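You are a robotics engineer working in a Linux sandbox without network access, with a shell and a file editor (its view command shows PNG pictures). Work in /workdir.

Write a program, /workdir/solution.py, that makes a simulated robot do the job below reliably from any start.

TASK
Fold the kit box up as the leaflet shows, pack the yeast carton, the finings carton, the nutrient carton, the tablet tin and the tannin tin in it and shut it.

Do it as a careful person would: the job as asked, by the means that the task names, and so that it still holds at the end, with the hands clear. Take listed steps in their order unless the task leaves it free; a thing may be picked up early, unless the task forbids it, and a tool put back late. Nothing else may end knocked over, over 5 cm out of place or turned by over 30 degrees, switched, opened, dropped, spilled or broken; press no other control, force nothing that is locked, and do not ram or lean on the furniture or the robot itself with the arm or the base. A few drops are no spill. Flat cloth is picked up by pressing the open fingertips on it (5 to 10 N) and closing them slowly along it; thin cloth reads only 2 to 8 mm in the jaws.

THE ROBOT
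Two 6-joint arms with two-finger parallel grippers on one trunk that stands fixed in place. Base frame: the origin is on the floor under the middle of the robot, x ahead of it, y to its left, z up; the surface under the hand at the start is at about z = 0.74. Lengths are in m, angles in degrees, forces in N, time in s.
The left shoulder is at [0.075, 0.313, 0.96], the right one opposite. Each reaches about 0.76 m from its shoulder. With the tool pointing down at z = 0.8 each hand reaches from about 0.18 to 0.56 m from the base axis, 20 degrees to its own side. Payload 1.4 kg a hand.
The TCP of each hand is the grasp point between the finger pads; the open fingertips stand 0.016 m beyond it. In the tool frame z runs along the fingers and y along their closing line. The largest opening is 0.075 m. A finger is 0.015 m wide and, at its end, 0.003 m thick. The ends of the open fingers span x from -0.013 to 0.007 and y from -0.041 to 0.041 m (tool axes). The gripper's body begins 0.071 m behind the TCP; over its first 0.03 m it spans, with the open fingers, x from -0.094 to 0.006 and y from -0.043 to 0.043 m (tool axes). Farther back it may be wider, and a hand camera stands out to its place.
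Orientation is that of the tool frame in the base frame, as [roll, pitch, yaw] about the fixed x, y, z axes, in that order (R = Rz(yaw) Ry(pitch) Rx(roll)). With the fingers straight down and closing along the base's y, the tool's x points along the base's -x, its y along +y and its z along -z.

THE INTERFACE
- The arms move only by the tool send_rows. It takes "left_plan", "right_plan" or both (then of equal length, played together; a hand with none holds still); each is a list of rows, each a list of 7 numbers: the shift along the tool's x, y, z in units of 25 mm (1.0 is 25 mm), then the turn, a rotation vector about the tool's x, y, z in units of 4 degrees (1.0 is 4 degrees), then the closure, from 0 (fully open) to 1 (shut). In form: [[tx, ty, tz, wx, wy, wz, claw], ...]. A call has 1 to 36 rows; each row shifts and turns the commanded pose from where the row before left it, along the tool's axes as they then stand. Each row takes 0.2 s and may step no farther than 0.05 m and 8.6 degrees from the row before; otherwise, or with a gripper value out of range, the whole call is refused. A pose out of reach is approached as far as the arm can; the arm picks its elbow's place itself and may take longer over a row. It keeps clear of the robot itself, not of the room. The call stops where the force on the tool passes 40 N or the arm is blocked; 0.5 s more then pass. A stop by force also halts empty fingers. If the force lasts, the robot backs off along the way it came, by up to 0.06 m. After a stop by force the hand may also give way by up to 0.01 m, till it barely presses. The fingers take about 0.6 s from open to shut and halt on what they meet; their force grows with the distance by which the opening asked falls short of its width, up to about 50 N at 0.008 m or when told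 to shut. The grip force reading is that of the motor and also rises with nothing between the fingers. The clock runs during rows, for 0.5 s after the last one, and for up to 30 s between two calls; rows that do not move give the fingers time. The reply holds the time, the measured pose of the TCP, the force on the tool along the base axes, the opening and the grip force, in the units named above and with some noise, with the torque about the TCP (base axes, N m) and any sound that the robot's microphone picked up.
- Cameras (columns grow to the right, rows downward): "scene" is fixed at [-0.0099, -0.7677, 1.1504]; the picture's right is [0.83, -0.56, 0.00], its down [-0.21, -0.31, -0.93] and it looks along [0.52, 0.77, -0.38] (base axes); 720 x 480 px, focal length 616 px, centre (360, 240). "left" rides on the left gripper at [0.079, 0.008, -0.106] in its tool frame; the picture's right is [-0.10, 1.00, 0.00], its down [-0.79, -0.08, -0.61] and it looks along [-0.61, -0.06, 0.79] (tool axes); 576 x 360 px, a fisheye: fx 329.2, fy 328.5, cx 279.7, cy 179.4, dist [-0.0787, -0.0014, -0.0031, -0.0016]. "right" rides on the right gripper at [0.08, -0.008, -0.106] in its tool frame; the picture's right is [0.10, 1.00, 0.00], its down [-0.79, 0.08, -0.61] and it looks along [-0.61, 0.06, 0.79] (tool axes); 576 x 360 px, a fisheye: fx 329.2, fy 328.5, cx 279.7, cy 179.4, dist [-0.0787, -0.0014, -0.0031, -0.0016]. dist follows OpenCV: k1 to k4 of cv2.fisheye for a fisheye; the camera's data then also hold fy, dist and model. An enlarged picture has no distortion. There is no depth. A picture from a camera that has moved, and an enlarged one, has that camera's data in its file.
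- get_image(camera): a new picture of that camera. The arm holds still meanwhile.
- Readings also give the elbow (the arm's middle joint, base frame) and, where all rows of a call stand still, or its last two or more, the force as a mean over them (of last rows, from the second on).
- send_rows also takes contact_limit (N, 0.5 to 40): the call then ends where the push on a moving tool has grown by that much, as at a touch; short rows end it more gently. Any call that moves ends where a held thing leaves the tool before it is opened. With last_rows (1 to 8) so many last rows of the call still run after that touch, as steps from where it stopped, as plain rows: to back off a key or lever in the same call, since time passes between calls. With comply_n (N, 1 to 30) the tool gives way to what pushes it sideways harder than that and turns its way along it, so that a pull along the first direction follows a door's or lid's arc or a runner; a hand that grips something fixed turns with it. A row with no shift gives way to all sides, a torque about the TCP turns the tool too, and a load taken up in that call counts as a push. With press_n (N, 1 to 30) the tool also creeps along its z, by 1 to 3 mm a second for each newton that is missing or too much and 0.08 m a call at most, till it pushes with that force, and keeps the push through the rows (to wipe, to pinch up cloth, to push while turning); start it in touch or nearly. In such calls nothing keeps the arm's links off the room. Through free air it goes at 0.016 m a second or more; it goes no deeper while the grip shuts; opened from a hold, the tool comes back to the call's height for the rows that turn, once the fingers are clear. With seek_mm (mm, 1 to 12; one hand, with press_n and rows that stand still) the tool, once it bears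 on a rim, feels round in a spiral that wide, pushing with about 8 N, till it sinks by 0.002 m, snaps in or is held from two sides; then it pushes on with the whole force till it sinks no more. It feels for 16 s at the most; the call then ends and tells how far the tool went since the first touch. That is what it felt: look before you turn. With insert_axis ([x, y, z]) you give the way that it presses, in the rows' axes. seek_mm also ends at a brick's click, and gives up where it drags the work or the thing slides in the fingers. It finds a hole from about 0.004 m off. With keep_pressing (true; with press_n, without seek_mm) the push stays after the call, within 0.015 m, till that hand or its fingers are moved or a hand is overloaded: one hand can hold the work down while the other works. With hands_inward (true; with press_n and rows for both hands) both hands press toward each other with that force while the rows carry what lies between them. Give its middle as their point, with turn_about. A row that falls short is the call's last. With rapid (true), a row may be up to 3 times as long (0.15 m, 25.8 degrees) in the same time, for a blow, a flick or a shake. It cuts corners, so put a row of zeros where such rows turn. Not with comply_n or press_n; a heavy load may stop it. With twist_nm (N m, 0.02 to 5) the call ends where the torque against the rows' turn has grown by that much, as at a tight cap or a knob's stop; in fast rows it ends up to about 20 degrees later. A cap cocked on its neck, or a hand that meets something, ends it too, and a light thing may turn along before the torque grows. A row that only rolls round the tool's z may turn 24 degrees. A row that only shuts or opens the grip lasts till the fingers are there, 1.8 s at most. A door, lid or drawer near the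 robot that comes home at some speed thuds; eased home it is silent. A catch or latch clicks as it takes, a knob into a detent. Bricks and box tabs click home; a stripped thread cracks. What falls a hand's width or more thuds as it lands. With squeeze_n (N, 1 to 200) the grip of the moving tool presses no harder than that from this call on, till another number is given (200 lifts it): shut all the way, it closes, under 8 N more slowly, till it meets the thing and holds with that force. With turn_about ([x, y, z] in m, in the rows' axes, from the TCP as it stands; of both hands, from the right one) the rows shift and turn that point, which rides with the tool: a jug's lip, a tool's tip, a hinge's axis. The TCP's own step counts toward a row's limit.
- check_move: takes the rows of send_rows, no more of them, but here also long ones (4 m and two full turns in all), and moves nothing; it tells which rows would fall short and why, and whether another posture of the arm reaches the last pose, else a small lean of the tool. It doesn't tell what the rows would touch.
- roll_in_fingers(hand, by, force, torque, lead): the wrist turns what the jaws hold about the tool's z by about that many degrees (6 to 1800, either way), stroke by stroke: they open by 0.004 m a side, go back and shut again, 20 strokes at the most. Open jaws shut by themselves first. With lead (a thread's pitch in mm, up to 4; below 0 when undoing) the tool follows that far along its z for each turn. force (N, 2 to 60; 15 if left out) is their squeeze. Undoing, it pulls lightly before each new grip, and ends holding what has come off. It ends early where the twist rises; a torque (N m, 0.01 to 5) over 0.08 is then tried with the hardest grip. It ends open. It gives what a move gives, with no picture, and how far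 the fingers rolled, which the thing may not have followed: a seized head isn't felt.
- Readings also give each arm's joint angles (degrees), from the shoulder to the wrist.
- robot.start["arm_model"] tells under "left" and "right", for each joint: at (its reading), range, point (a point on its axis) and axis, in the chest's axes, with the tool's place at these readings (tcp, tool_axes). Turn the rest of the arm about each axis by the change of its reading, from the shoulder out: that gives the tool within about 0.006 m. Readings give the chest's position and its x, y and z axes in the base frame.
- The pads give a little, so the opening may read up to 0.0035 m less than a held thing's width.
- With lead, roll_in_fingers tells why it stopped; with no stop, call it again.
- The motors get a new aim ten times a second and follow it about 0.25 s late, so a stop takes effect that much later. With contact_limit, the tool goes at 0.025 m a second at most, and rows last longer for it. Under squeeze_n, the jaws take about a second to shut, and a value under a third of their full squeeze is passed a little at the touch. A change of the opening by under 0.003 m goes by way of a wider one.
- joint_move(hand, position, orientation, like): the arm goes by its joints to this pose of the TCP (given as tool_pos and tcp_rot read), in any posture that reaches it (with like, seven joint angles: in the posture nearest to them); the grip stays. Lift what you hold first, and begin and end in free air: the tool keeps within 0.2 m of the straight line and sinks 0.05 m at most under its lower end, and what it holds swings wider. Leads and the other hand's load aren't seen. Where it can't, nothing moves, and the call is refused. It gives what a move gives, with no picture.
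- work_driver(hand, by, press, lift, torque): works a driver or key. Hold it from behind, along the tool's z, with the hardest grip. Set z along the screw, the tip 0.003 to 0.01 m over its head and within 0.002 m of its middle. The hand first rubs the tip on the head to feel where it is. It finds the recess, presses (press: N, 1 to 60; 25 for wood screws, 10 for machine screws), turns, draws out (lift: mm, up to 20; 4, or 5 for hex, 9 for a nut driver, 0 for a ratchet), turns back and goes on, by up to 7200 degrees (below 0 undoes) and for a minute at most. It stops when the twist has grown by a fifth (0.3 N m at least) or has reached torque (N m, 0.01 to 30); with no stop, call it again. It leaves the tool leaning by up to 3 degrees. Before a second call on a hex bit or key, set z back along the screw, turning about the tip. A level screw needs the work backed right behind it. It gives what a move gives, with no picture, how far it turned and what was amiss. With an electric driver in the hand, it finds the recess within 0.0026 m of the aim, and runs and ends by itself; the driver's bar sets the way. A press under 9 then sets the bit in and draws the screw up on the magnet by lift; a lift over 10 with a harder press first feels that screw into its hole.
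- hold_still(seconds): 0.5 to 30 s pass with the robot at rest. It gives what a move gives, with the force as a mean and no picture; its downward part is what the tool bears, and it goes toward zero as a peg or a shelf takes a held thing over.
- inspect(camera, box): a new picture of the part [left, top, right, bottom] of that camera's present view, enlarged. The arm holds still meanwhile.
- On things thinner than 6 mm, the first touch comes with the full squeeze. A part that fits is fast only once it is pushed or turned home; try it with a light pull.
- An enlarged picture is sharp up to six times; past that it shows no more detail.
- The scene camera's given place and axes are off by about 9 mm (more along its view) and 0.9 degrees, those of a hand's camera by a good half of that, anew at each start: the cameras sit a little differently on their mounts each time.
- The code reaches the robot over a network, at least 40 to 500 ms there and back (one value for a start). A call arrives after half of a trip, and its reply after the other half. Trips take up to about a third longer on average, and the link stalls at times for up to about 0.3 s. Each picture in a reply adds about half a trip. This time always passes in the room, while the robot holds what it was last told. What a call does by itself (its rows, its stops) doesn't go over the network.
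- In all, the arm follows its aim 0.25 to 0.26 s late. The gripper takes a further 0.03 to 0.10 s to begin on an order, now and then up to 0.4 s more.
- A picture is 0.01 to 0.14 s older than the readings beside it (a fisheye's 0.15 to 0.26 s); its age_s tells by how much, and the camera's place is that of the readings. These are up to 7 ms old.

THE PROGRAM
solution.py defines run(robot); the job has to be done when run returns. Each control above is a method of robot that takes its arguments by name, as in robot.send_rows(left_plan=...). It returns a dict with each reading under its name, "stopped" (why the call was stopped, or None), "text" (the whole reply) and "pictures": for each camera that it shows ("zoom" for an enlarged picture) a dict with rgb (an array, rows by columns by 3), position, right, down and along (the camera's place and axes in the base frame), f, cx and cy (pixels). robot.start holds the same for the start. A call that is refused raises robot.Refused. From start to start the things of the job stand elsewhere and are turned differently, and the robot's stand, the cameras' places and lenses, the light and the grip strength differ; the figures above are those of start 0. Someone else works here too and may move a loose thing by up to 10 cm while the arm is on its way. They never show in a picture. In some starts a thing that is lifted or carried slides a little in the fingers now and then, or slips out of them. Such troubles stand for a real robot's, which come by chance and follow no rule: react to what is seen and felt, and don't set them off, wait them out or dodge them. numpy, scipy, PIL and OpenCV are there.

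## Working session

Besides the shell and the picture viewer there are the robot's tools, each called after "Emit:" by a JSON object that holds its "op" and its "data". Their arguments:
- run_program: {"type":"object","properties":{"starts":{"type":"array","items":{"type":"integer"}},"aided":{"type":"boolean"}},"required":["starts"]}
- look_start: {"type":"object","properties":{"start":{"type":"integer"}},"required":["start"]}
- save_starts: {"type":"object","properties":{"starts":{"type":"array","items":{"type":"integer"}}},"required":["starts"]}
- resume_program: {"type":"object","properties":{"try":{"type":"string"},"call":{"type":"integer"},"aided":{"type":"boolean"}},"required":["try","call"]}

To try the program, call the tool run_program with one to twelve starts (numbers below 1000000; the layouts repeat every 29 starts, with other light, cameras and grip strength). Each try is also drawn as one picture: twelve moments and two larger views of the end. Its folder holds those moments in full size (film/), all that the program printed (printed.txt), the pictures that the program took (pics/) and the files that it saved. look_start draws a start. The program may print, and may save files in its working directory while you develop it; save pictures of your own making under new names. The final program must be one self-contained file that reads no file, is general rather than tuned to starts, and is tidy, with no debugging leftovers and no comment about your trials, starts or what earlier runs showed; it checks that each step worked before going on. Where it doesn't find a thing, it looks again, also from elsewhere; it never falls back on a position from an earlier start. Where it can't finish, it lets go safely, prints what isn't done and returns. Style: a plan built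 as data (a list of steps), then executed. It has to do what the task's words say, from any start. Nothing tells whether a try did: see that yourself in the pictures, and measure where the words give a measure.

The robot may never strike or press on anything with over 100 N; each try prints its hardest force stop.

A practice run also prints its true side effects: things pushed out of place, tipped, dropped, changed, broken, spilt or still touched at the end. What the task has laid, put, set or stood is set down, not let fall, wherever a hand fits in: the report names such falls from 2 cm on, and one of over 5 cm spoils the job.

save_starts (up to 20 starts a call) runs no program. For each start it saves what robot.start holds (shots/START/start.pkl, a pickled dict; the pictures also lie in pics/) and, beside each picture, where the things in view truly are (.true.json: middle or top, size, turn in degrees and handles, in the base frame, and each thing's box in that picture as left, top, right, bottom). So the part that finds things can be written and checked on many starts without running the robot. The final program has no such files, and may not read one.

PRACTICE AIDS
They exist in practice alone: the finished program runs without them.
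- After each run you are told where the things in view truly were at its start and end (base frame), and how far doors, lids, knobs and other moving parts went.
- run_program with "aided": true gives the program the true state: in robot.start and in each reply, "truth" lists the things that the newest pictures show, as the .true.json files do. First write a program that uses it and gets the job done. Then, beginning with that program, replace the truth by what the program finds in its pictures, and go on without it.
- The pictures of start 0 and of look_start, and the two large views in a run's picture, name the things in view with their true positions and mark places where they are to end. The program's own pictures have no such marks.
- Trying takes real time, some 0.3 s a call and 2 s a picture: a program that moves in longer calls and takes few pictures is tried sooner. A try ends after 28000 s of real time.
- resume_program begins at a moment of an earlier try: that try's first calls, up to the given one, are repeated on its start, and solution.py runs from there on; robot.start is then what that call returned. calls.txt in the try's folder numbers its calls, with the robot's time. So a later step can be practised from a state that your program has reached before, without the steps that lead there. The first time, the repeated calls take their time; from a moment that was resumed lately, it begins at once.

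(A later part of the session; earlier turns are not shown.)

```bash
cd /workdir/dev; wc -l *.py | tail -40; cat plan.py; cat exp30.py; cat mk.sh build.sh
```

```text
    983 steps_v10.py
    983 steps_v11.py
   1108 steps_v12.py
   1127 steps_v13.py
   1127 steps_v14.py
    544 steps_v2.py
    558 steps_v3.py
    617 steps_v4.py
    583 steps_v5.py
    783 steps_v6.py
    860 steps_v7.py
    894 steps_v8.py
    959 steps_v9.py
    131 survey.py
    127 survey_v1.py
     27 sv.py
     21 sv2.py
     19 sv3.py
     22 sv4.py
     18 sv5.py
     17 t1.py
      3 t10.py
     15 t11.py
     33 t2.py
     12 t3.py
     11 t4.py
     11 t5.py
     11 t6.py
      1 t7.py
     14 t8.py
     19 t9.py
     13 t_find.py
     15 tp.py
    330 track.py
    301 track2.py
     53 track_v1.py
     12 v1.py
    211 vision.py
      9 why.py
  21232 total


# ---------------------------------------------------------------- the job
TABLE = 0.74
LOOKOUTS = ((0.33, -0.2), (0.3, -0.36), (0.33, -0.04), (0.42, -0.28), (0.42, -0.1))


def find_blank(job):
    """Look down on the table from one place after another, till the flat blank is recognised."""
    arm, views = job.right, [(picture, read_camera(picture)) for picture in job.robot.start['pictures'].values()]
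    job.park(job.left)
    for x, y in LOOKOUTS:
        tool = hand([x, y, TABLE + 0.26], [-0.35, 0, -1], [-1, 0, 0])
        job.mover.swing(arm, arm.solve(tool, seed_for(arm, tool))[0], FULL_OPENING)
        views.append((job.robot.get_image(camera=arm.side)['pictures'][arm.side], arm.camera()))
        matches = []
        for place in blank_candidates(views, TABLE):
            seen = match_flat(views[-1][0], inv(job.box.frame(place)) @ views[-1][1], 0.036)[1]
            matches.append((0 if seen is None else seen[3].sum(), tuple(place)))
        job.robot.say('blank', [(round(w), np.round(p, 2)) for w, p in matches])
        if max(matches)[0] > 30:
            job.box.place = np.array(max(matches)[1])
            return True
    return False


def survey_table(job):
    """Calibrate both arms on the flat blank, and map what stands round it."""
    survey, views = Survey(job.mover, job.box), []
    for arm in job.arms:
        job.park(job.other(arm))
        for q in survey.poses(arm, 12):
            job.mover.swing(arm, q, FULL_OPENING)
            survey.look(arm)
        if survey.review(arm) < 5:
            return False
        job.robot.say('scatter', survey.scatter() * 1000)
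    for arm in job.arms:
        own = [(picture, arm.camera(state)) for state, picture in survey.pictures[arm]]
        arm.card, views = np.median(card_colour(own, job.box), 0), views + own
    scan_room(job.room, views, job.box)
    job.park(job.left)
    return True


def make_plan(job):
    """The steps: what is done, the function that does it and tells whether it worked, and its arguments."""
    packer = Packer(job)
    return [('fold both side walls up', job.fold_sides, 72),
            *[('turn an ear in', job.turn_ear, ear, 62) for ear in ('front ear+', 'front ear-', 'back ear-', 'back ear+')],
            ('lift the inner wall off the table', job.fold_flap, 'top', 13),
            ("crease the front wall's top", job.crease_top, 56),
            ('roll the front wall over and lock its tabs', job.roll_front),
            *[('press a back ear home', job.turn_ear, ear, 82) for ear in ('back ear-', 'back ear+')],
            *[("fold a lid's wing in", job.fold_flap, wing, 88) for wing in ('wing+', 'wing-')],
            ('fold the tuck flap in', job.fold_flap, 'flap', 50),
            ('raise the back wall and the lid', job.raise_back),
            *[('pack the ' + name, packer.pack, name) for name in GOODS],
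            ('see that all is in the box', packer.check),
            ('shut the lid', job.shut_lid)]
def run(robot):
    import traceback
    robot=Log(robot); mock=robot.r.__class__.__name__=='Mock'; out=[]
    try:
        if FROM is None:
            mv=Mover(robot); box=Box(.4,-.2,0,TABLE); robot.mover,robot.box=mv,box; job=robot.job=JOB(robot,mv,box)
            ok=find_blank(job); print('blank',ok,robot.n,box.place[:2]*1000,round(np.degrees(box.place[2])),robot.true().get('box'))
            if not ok or not survey_table(job): print('NO SURVEY'); return
            if robot.truth: robot.sync()
            r=job.room; print('room',robot.n,'edge',round(r.edge,3),[(np.round(r.things[n].frame[:2,3],2),round(np.degrees(rotvec(r.things[n].frame[:3,:3])[2]))) for n in ('tray','leaflet foot')])
            robot.checkpoint('cal',quiet=True)
        else:
            mv,box=robot.restore(); job=robot.job=JOB(robot,mv,box)
            if robot.roomstate: d=robot.roomstate; job.room.table,job.room.edge=d['table'],d['edge']; job.room.things={k:Slab(*v) for k,v in d['things'].items()}; job.room.map()
            else: job.true_room(.19)
            if robot.truth and JOB is Aided: robot.sync()
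        for k,(what,do,*args) in list(enumerate(make_plan(job)))[FROM or 0:UNTIL]:
            robot.say('STEP',k,what,*args); ok=do(*args); out.append(f'{k}:{robot.n}'); robot.say(robot.true())
            if not ok and not mock: print('FAILED',k,what,args,robot.true()); break
            robot.checkpoint(f's{k}',quiet=True)
        for arm in job.arms: job.park(arm)
    except Exception: print(traceback.format_exc()[-900:])
    finally:
        print(*out); print('real',round(time.time()-robot.t0),'cpu',round(time.process_time()),'clock',robot.last.get('clock')); robot.save()
#!/bin/bash
# mk.sh JOB FROM UNTIL [state]
cd /workdir/dev; (cat exp30.py; echo "JOB,FROM,UNTIL=$1,$2,$3") > /tmp/e.py
if [ "$2" = None ]; then ./build.sh dbg.py /tmp/e.py; else ./build.sh dbg.py state.py /tmp/e.py; fi
#!/bin/bash
# usage: build.sh [extra files]  -> ../solution.py and lib.py
cd /workdir/dev
cat kin.py model.py vision.py arms.py room.py $(ls scan.py track.py goods.py survey.py steps.py pack.py plan.py 2>/dev/null) > lib.py
[ $# -gt 0 ] && cat lib.py "$@" > ../solution.py && python3 -m py_compile ../solution.py
exit 0
```

```bash
cd /workdir/dev; sed -n 1,420p steps.py
```

```text
# ---------------------------------------------------------------- ways of the hands at the box
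def lifted(way, height):
    return Way(pose(position=height * UP) @ way.tool, way.opening)


def backed(way, distance):
    return Way(way.tool @ pose(position=(0, 0, -distance)), way.opening)


class Crease:
    """A crease in cross-section: the inner fingertip pins the parent panel, the outer one works the flap.

    pin is that fingertip's distance from the crease, tilt the hand's lean toward the parent.
    """

    def __init__(self, box, name, along, camera_side):
        self.frame, self.pin, self.level = box.frame(), 0.01, 0.0
        self.out = np.array([*PANELS[name][2], 0.0])
        across = np.abs(self.out[[1, 0, 2]])
        self.point = np.array([*PANELS[name][1], 0.0]) * np.abs(self.out) + along * across
        self.camera_side = camera_side * across

    def way(self, tilt, span, press=0.0, share=1.0, lift=0.0, pull=0.0, ask=None):
        """The hand with its jaws span apart; share of the press lies on the inner fingertip."""
        t = np.radians(tilt)
        closing, pointing = np.cos(t) * self.out + np.sin(t) * UP, np.sin(t) * self.out - np.cos(t) * UP
        tool = hand(self.point - self.pin * self.out + (CARD + self.level + lift) * UP + (span / 2 + 0.003) * closing,
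                    pointing, self.camera_side)
        bearing = -np.sign(tool[:3, 1] @ closing) * (span / 2 + 0.002) * (2 * share - 1)
        return Way(self.frame @ tool, span if ask is None else ask,
                   self.frame[:3, :3] @ (-press * UP - pull * self.out), [0, bearing, TIP])

    def turned(self, angle):
        """The motion (base frame) that folds the flap further by this angle."""
        return self.frame @ about(self.point + CARD / 2 * UP, np.cross(self.out, UP), angle) @ inv(self.frame)

    def sweeping(self, length, fold, lean):
        """Tilt and span at which the outer finger holds a raised flap at this angle."""
        angle = np.radians(fold)
        tilts = np.radians(np.linspace(0, lean, 50))
        t = tilts[(length - 0.012) * np.sin(angle - tilts) >= self.pin * np.sin(tilts)][-1]
        radius = self.pin * np.sin(t) / np.sin(angle - t) if angle - t > np.pi / 2 else length
        return np.degrees(t), self.pin * np.cos(t) + radius * np.cos(angle - t) - 0.0015

    def measure(self, arm):
        """Pin, height and tilt that the hand has now."""
        tool = inv(self.frame) @ arm.tool()
        closing = tool[:3, 1] * np.sign(tool[:3, 1] @ self.out)
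        corner = apply(tool, [0, 0, TIP]) - (arm.opening / 2 + 0.003) * closing
        return (self.point - corner) @ self.out, corner[2] - CARD, np.degrees(np.arcsin(closing[2]))


def hold_ways(box, point, away, lean, camera_side):
    """Shut fingertips on a point of the flat card, the hand leaning the way given (box frame); camera_side 0 is the upper side."""
    pointing, aside = -np.sin(np.radians(lean)) * away - np.cos(np.radians(lean)) * UP, camera_side * np.cross(away, UP)
    way = Way(box.frame() @ hand([*point, CARD + 0.002] + 0.012 * aside, pointing, aside if camera_side else -away), 0.0)
    return [lifted(way, 0.05), way]


def ear_ways(box, name, flat, camera_side, turns, lean, brief=False):
    """An open hand comes down over a standing ear and its outer finger sweeps the ear in; with flat, shut fingers press it on to its wall.

    The hand turns with the ear between the two angles in turns, and leans along the box's y by lean.
    """
    side, narrow = PANELS[name][0], 0.0 if flat else 0.034
    outward, onward = np.array([*PANELS[side][2], 0.0]), np.array([*PANELS[name][2], 0.0])
    wall = about(*crease(side), min(box.angles[side] + 2, 88))
    slant = turn([-1, 0, 0], lean) @ turn(np.cross(UP, outward), 3)

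    def way(fold, off=0.0, push=0.0, lift=0.0):
        opening = narrow + (0 if flat else 1.5 * off)
        yaw = slant @ turn(np.cross(outward, onward), np.clip(fold, *turns))
        tool = hand(np.zeros(3), yaw @ -UP, camera_side * yaw @ onward)
        finger = hand_points(tool, opening)
        radius = 0.037 if flat else np.interp(fold, [0, 50, 125], [0.043, 0.038, 0.05])
        height = np.interp(fold, [0, 50, 125], [0.016, 0.021, 0.015])
        finger = finger[(finger @ yaw @ UP < 0.033) & (flat | (finger @ yaw @ outward > 0))]
        frame = wall @ about(*crease(name), fold)
        normal, radial = frame[:3, 2], frame[:3, :3] @ onward
        ahead = finger @ normal
        weight = np.exp((ahead - ahead.max()) / 0.004)
        aim = apply(frame, outward * 0.126 + onward * (EAR_Y + radius))
        tip = np.linalg.solve([normal, radial, UP], [aim @ normal - ahead.max() - off,
                                                     (aim - weight @ finger / weight.sum()) @ radial, height + lift])
        return Way(box.frame() @ pose(position=tip) @ tool, opening, box.frame()[:3, :3] @ normal * push)
    start, (end, rest) = box.angles[name], (177, 72) if flat else (127, 54)
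    if brief:
        return [way(start, 0.015, lift=0.05), way(start, 0.015), way(45 + start / 2), way(90), way(end), way(rest, lift=0.05)]
    return ([way(start, 0.015, lift=0.05), way(start, 0.015), way(start, 0.005)]
            + [way(fold, 0.0, np.interp(fold, [start, start + 50, 130, 170], [0.5, 1.5, 1.5, 6])) for fold in np.linspace(start + 3, end, 16)]
            + [way(end, 0.0, 7 if flat else 1.5)] * 2
            + [way(fold) for fold in np.linspace(end, rest + 4, 5)[1:]] + [way(rest, lift=0.025), way(rest, lift=0.055)])


def wall_grip(box, name, along, camera_side, lean):
    """The way to hold a standing side wall from above."""
    outward = np.array([*PANELS[name][2], 0.0])
    tool = hand(outward * 0.124 + [0, along, CARD / 2], turn(UP, lean) @ -outward, [0, camera_side, 0])
    return Way(box.panel(name) @ tool, 0.036)


def inner_grip(box, along, camera_side, give, front, opening=0.0, pull=0.0):
    """The way to hold the standing inner wall, and to pull along it, with the front wall at this angle; the top crease gives a share of that."""
    panel = box.panel('inner', front=front, top=box.angles['top'] - give * (front - box.angles['front']))
    return Way(panel @ hand([along, INNER_END + 0.024, CARD / 2], [0, 1, 0], [camera_side, 0, 0]), opening, -pull * panel[:3, 1])


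class Front:
    """The front wall, or its part beyond the top crease, in cross-section: u runs outward from the crease, z up from it.

    The outer fingertip bears on the wall at radius; push is a learnt outward force on top of the expected one.
    """
    LEAN, STEEP, UPRIGHT = 45, 58, 84

    def __init__(self, box, along, camera_side, hinge=-END_Y):
        self.frame, self.along, self.camera_side, self.hinge = box.frame(), along, camera_side, hinge
        self.radius, self.push, self.opening = 0.037, 0.0, 0.066 if hinge == -END_Y else 0.03

    def way(self, tip, lean, opening, force=(0, 0), ask=None):
        """The hand, leaning outward, with the end of its outer finger's pad at tip (u, z)."""
        t = np.radians(lean)
        u, z = np.array(tip) - opening / 2 * np.array([np.cos(t), -np.sin(t)])
        tool = hand([self.along, self.hinge - u, z + CARD / 2], [0, np.sin(t), -np.cos(t)], [self.camera_side, 0, 0])
        return Way(self.frame @ tool, opening if ask is None else ask, self.frame[:3, :3] @ [0, -force[0], force[1]])

    def pad(self, arm):
        """Points (u, z) along the outer finger's pad, from its end."""
        tool = inv(self.frame) @ arm.tool()
        pad = apply(tool, [[0, -np.sign(tool[1, 1]) * arm.opening / 2, TIP - s] for s in np.arange(0, 0.04, 0.001)])
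        return self.hinge - pad[:, 1], pad[:, 2] - CARD / 2

    def height(self, arm):
        return self.pad(arm)[1][0]

    def measure(self, arm):
        """The angle at which the outer finger holds the wall, and its tip's radius."""
        u, z = self.pad(arm)
        radius = np.hypot(u, z)
        return np.degrees(np.arctan2(z, u) + CARD / 2 / radius)[radius < max(0.056, radius[0] + 1e-6)].max(), radius[0]

    def raising(self, angle, rest):
        """The outer finger, under the wall's far edge, holds it at this angle."""
        lean = np.interp(angle, [50, 80], [self.LEAN, self.STEEP])
        tip = self.radius * heading(angle) if angle + lean > 90 else 0.056 * heading(angle) - (0.056 - self.radius) * heading(90 - lean)
        tip -= CARD / 2 * heading(angle + 90)
        force = 0.19 * np.clip((angle - rest) / 30, 0, 1) / np.interp(angle, [42, 50], [0.056, self.radius])
        force = (force - self.push) * heading(angle + 90)
        return self.way((tip.real, max(tip.imag, 0.0065)), lean, self.opening, (force.real, force.imag))

    def nearing(self, rest):
        way = self.raising(rest, rest)
        return [Way(pose(position=self.frame[:3, :3] @ [0, -back, rise]) @ way.tool, way.opening)
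                for back, rise in ((0.04, 0.075), (0.028, 0.02), (0.014, 0.0))]

    def astride(self, span, ask, height, press=0.0, lean=0.0):
        return self.way((span / 2 - 0.003, height), lean, span, (0, -press), ask=ask)

    def clasping(self, height, ask, press=0.0):
        """Astride the rolled wall, a little leant inward: the inner fingertip bears on its foot, the outer pad on its top."""
        span = 0.0095 + (WALL - height) * 0.06
        return self.way((span - 0.008, height), -3.5, span, (0, -press), ask)

    def rolling(self, lean, depth=0.0, press=0.0):
        """The hand straightens about its outer fingertip, so that the inner one rolls the inner wall in."""
        height = self.radius - depth
        force = np.interp(lean, [6, 20, 48, self.STEEP], [0, 0, -2.5, -4]) + self.push, np.interp(lean, [6, 20, 50], [-10, -7, 0]) - press
        return self.way((CARD / 2 + height * np.cos(np.radians(self.UPRIGHT)), height), lean,
                        0.028 if depth else np.interp(lean, [20, 38, self.STEEP], [0.033, 0.037, 0.043]), force)


class Lid:
    """The lid, pushed from behind by the shut fingers.

    camera is the hand's turn about its fingers, swing its turn about the vertical.
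    """
    FOOT, FAR, NEAR, TOP = 0.166, 0.125, 0.05, 0.095      # where the fingertips bear, along the card from the lid's crease

    def __init__(self, box, camera, swing):
        self.box, self.camera, self.swing = box, camera, swing

    def way(self, back, lid, radius, push=0.0, against=0.0, off=0.0):
        """against is the other hand's push on the flap, which this one takes up."""
        name, end = ('flap', FLAP_END) if LID_Y + radius > FLAP_Y else ('lid', FLAP_Y)
        panel = panel_frames({**self.box.angles, 'back': back, 'lid': lid})[name]
        slant = turn(UP, self.swing) @ turn([-1, 0, 0], np.interp(back + lid, [60, 150], [55, 35]))
        tool = hand(np.zeros(3), slant @ -UP, slant @ turn(UP, self.camera) @ [0, -1, 0])
        edges = np.vstack([finger_edges(tool, 0.0), hand_points(tool, 0.0)]) @ panel[:3, :3]
        facing = (edges[:, 1] < end - LID_Y - radius) & (np.abs(edges[:, 0]) < WING_X)
        tip = apply(panel, [0, LID_Y + radius, -edges[facing, 2].max() - off])
        force = panel[:3, :3] @ [0, -0.18 * push * (name == 'lid'), push] - against * np.array([0, 0.8, np.interp(lid, [60, 80], [0.4, 0.75])])
        return Way(self.box.frame() @ pose(position=tip) @ tool, 0.0, self.box.frame()[:3, :3] @ force)

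    def path(self, *marks):
        """Ways through marks (back, lid, radius, push), the first left out."""
        ways = []
        for a, b in zip(np.array(marks), np.array(marks[1:])):
            count = int(max(abs(b[:2].sum() - a[:2].sum()) / 3, abs(b[2] - a[2]) / 0.012)) + 2
            ways += [self.way(*mark) for mark in np.linspace(a, b, count + 1)[1:]]
        return ways

    def nearing(self, back, lid, radius):
        way = self.way(back, lid, radius, off=0.008)
        behind = Way(pose(position=self.box.frame()[:3, 1] * 0.045 + 0.005 * UP) @ way.tool, way.opening)
        return [lifted(behind, 0.05), behind, way]

    def prising(self):
        """The flat lid is lifted by a push at its flap's foot, far enough to leave a gap under it."""
        back, lid = self.box.angles['back'], self.box.angles['lid']
        return [(back, lid, self.FOOT, 0), (back, lid, self.FOOT, 3.5), (17, 13, self.FOOT, 3.5), (40, 16, self.FOOT, 2.5)]

    def raising(self):
        back, lid = self.box.angles['back'], self.box.angles['lid']
        first = (back, lid, np.interp(back + lid, [8, 25], [0.139, self.FAR]), 0)
        return [first, (max(back + 8, 58), max(lid, 10), self.FAR, 1.5), (92, max(lid + 5, 16), self.NEAR, 4)]

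    def shutting(self):
        return self.raising() + [(92, 38, self.NEAR, 6.5), (92, 58, self.NEAR, 6.5)]

    def pressing(self):
        return [(90, 75, self.TOP, 0), (90, 90, self.TOP, 0)]

    def measure(self, arm):
        """The angle at which the fingertips hold the lid on the upright back wall."""
        _, y, z = apply(inv(self.box.frame()) @ arm.tool(), [0, 0, TIP]) - [0, END_Y, WALL + CARD / 2]
        return np.degrees(np.arctan2(-y, z) + 0.0045 / np.hypot(y, z))


class Tuck:
    """The back of one finger catches the flap's edge and carries it down behind the front wall, like a shoehorn.

    Places in the cross-section are complex numbers, y + iz.
    """
    OPEN, CATCH, RADIUS, LOWEST = 0.04, 0.012, 0.144, -5
    HINGE = 0.083 + 0.0503j

    def __init__(self, box, along, camera_side):
        self.box, self.along, self.camera_side = box, along, camera_side
        self.more = 0.0      # learnt push, on top of the expected one
        self.take(back=90, lid=60)

    def take(self, **angles):
        self.frame = self.box.frame()
        self.first = self.polar(complex(*apply(panel_frames({**self.box.angles, **angles})['flap'], [0, FLAP_END, 0.001])[1:]))

    def polar(self, point):
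        return abs(point - self.HINGE), np.degrees(np.angle(-np.conj(point - self.HINGE)))

    def finger(self, point, lean, opening, depth, force):
        """The finger on the side that the hand points to, with its back on this point, depth short of its end."""
        down, across = heading(lean - 90), heading(lean)
        tip = point + depth * down - (opening / 2 + np.interp(depth, TIP - FINGER[:, 0], FINGER[:, 2])) * across
        tool = hand([self.along, tip.real, tip.imag], [0, down.real, down.imag], [self.camera_side, 0, 0])
        return Way(self.frame @ tool, opening, self.frame[:3, :3] @ [0, force.real, force.imag],
                   [0, np.sign(tool[1, 1]) * opening / 2, TIP - depth])

    def stage(self, share):
        """The flap edge's radius and elevation about the lid's crease at this share of the way, and the force on it."""
        radius, elevation = self.first
        bent = 1 - (1 - share) ** 2.5
        elevation += (self.LOWEST - elevation) * share
        force = (5.5 + self.more) * bent * heading(-elevation)
        return radius + (self.RADIUS - radius) * bent, elevation, force

    def way(self, share, off=0.0):
        radius, elevation, force = self.stage(share)
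        return self.finger(self.HINGE - (radius + off) * heading(-elevation), np.clip(29 - elevation, 0, 30), self.OPEN, self.CATCH, force)

    def seated(self, depth, pull=0.0):
        """The finger lies on the front wall's inner edge, between it and the flap, and reaches this far past that edge."""
        point = -0.0725 + 0.052j + 0.003 * heading(28) + depth * heading(-62)
        return self.finger(point, 28, self.OPEN, 0.0, pull * heading(118))

    def lid(self, share):
        """The lid's angle at this share of the way."""
        radius, elevation, _ = self.stage(share)
        length, flap = FLAP_Y - LID_Y, FLAP_END - FLAP_Y
        return 90 - elevation - np.degrees(np.arccos(min(1, (length ** 2 + radius ** 2 - flap ** 2) / (2 * length * radius))))

    def measure(self, arm):
        """The radius and elevation that the finger's catching point has."""
        tool = inv(self.frame) @ arm.tool()
        return self.polar(complex(*apply(tool, [0, np.sign(tool[1, 1]) * (arm.opening / 2 + 0.0064), TIP - self.CATCH])[1:]))


def heading(degrees):
    return np.exp(1j * np.radians(degrees))


ROLLED = {'front': 90, 'top': 88, 'inner': 92, 'front ear+': 90, 'front ear-': 90, 'side+': 89, 'side-': 89}
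SHUT = {'back': 88, 'lid': 92}
# name: its width, the places along its crease to work at, the farthest that it is bent
FLAPS = {'side+': (0.0485, (0.0, -0.025, 0.025), 140), 'side-': (0.0485, (0.0, -0.025, 0.025), 140),
         'wing+': (0.04, (0.222, 0.205), 140), 'wing-': (0.04, (0.222, 0.205), 140),
         'flap': (0.04, (0.0, -0.03, 0.03), 108), 'top': (0.0543, (0.018, -0.018, 0.036, -0.036), 140), 'front': (0.0525, (0.018, -0.018), 60)}


# ---------------------------------------------------------------- the work
# how a hand may hold the card down: lean, swing, camera side
HOLDS = [(lean, swing, side) for lean, swings, sides in ((20, (0, 30, -20), (1, -1, 0)), (26, (0, 15, -15), (0,)), (32, (0, 30, -20), (1, -1)), (45, (0, 20, -20), (1, -1)))
         for swing in swings for side in sides]
GOOD = 0.15      # ease beyond this is of no use
SLANTS = np.array([hand(np.zeros(3), [a, b, -1], turn(UP, yaw) @ [1, 0, 0])
                   for a, b, yaw in itertools.product(*[np.linspace(-0.8, 0.8, 5)] * 2, range(0, 360, 30))])


class Option:
    """One way for an arm to do a piece of work, as a few of its poses."""

    def __init__(self, arm, ways, box, touch=(), cost=0.0, margin=0.0, **how):
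        self.arm, self.ways, self.cost, self.how = arm, ways, cost, how
        self.cap = GOOD
        self.keep_off(panel_slabs(box, touch), margin)

    def keep_off(self, slabs, margin=0.0):
        skin, links = skin_points(self.ways), Room.postures(self.arm, self.ways)[1][:, GIRTH > 0]
        self.cap = min([self.cap] + [10 * min(slab.distance(skin).min(), slab.distance(links).min() - GIRTH.max()) - 10 * margin + 0.02
                                     for slab in slabs])

    def rate(self, room, motions=np.eye(4)[None]):
        return np.minimum(room.ease(self.arm, self.ways, motions), self.cap) - self.cost


class Pairs:
    """Holds for one arm and works for the other, rated as the best two whose hands keep clear of each other."""

    def __init__(self, holds, works):
        self.holds, self.works = holds, works
        pressing = np.array([[hand_points(lifted(hold.ways[-1], -sink).tool, 0.0) for sink in (0.0, 0.07)] for hold in holds])
        gaps = [cKDTree(np.vstack([hand_points(way.tool, way.opening) for way in work.ways])).query(pressing)[0].min((1, 2)) for work in works]
        self.apart = 10 * (np.array(gaps) - 0.025) + 0.04

    def rate(self, room, motions):
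        holds = np.array([hold.rate(room, motions) for hold in self.holds])
        return np.max([np.minimum(work.rate(room, motions), np.minimum(holds, apart[:, None]).max(0))
                       for work, apart in zip(self.works, self.apart)], 0)


class Job:
    def __init__(self, robot, mover, box):
        self.robot, self.mover, self.box, self.room = robot, mover, box, Room()
        self.left, self.right = mover.arms['left'], mover.arms['right']
        self.arms, self.tried = (self.right, self.left), Counter()

    # ---- getting about
    def other(self, arm):
        return self.right if arm is self.left else self.left

    def cloud(self, arm):
        return self.room.postures(arm, [Way(arm.tool(), arm.opening)])[1]

    def travel(self, arm, way, margin=0.008):
        """Up, over and down to a way in free air, by the lowest route that is clear of the box by this margin."""
        mover, here, other = self.mover, self.mover.here(arm), self.cloud(self.other(arm))
        slabs, routes = panel_slabs(self.box), []
        for clear in (0.05, 0.085, 0.12, 0.16, 0.2, 0.24):
            ends = [lifted(w, max(0.0, self.box.table + clear - hand_points(w.tool, w.opening)[:, 2].min())) for w in (here, way)]
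            first, last = (arm.solve(w.tool, seed_for(arm, w.tool))[0] for w in ends)
            route = [Way(arm.chain.forward(first + (last - first) * s), way.opening) for s in np.linspace(0.04, 0.96, 16)]
            points = self.room.postures(arm, route)[1]
            ease = min([0.1, self.room.ease(arm, route)[0] + 0.03, self.room.apart(points, other),
                        10 * (points[..., 2].min() - self.box.table - 0.02)]
                       + [10 * ((slab.distance(points) - GIRTH).min() - margin) for slab in slabs])
            routes.append((ease - 0.3 * clear, first, last))
            if ease > 0.06:
                break
        _, first, last = max(routes, key=lambda route: route[0])
        if gap(here.tool, arm.chain.forward(first))[0] > 0.003:
            mover.line(arm, Way(arm.chain.forward(first), here.opening), free=True)
        mover.swing(arm, last, way.opening)
        if gap(way.tool, arm.chain.forward(last))[0] > 0.002:
            mover.line(arm, way, 0.012, free=True)

    def park(self, arm):
        """Draw the arm up and aside."""
        way = Way(hand([0.29, 0.5 if arm is self.left else -0.52, self.box.table + 0.18], -UP, [-1, 0, 0]), arm.asked)
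        if gap(way.tool, arm.tool())[0] > 0.03:
            self.travel(arm, way)

    def make_way(self, option):
        """Park the other arm if it is in this option's way."""
        other = self.other(option.arm)
        if self.room.apart(self.room.postures(option.arm, option.ways)[1], self.cloud(other)) < 0.7:
            self.park(other)

    def best(self, options):
        return max(options, key=lambda option: option.rate(self.room)[0])

    def best_pair(self, holds, works):
        """The hold and the work, for one arm each, that go best together."""
        rates = {option: option.rate(self.room)[0] for option in holds + works}
        clouds = {option: self.room.postures(option.arm, [option.ways[-1], lifted(option.ways[-1], -0.07)] if option in holds else option.ways)[1]
                  for option in rates}
        best = (-np.inf, None, None)
        for hold, work in sorted(itertools.product(holds, works), key=lambda pair: -min(rates[pair[0]], rates[pair[1]])):
            least, both = min(rates[hold], rates[work]), 0.05 * (rates[hold] + rates[work])
            if least + both > best[0]:
                score = min(least, self.room.apart(clouds[hold], clouds[work]) - hold.cost - work.cost) + both
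                best = max(best, (score, hold, work), key=lambda pair: pair[0])
        self.robot.say('pair', best[0], rates[best[1]], rates[best[2]])
        return best[1:]

    # ---- looking
    def view(self, arm, target, distances, worth):
        """Take the hand's camera to the free place round the target that is worth the most; returns its picture and pose."""
        slants = SLANTS[SLANTS[:, 2, :3] @ SIGHT < -0.62]
        tools, eye = np.concatenate([slants] * len(distances)), [Way(np.eye(4), FULL_OPENING)]
        tools[:, :3, 3] = target - np.concatenate([slants[:, :3, :3] @ (distance * SIGHT + arm.seat[:3, 3]) for distance in distances])
        points, other = self.room.postures(arm, eye, tools)[1], self.cloud(self.other(arm))[0]
        gaps = [slab.distance(points) - GIRTH - 0.03 for slab in panel_slabs(self.box)] + [points[..., 2] - self.box.table - 0.07]
        gaps += [cKDTree(other[part]).query(points)[0] - GIRTH - GIRTH[part].max() - 0.05 for part in (GIRTH == 0, GIRTH > 0)]
        ease = np.minimum(self.room.ease(arm, eye, tools) - 0.08, 10 * np.hstack(gaps).min(1))
        score = 20 * np.minimum(ease, 0) - 0.35 * np.abs(arm.chain.inverse(tools)[0] - arm.joints()).max(1)
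        near = np.argsort(-score)[:max(10, min(150, (ease > -0.03).sum()))]
        best = near[np.argmax(score[near] + worth(tools[near] @ arm.mount()))]
        self.travel(arm, Way(tools[best], FULL_OPENING))
        return self.robot.get_image(camera=arm.side)['pictures'][arm.side], arm.camera()

    def sight(self, arm, hinges, earlier):
```

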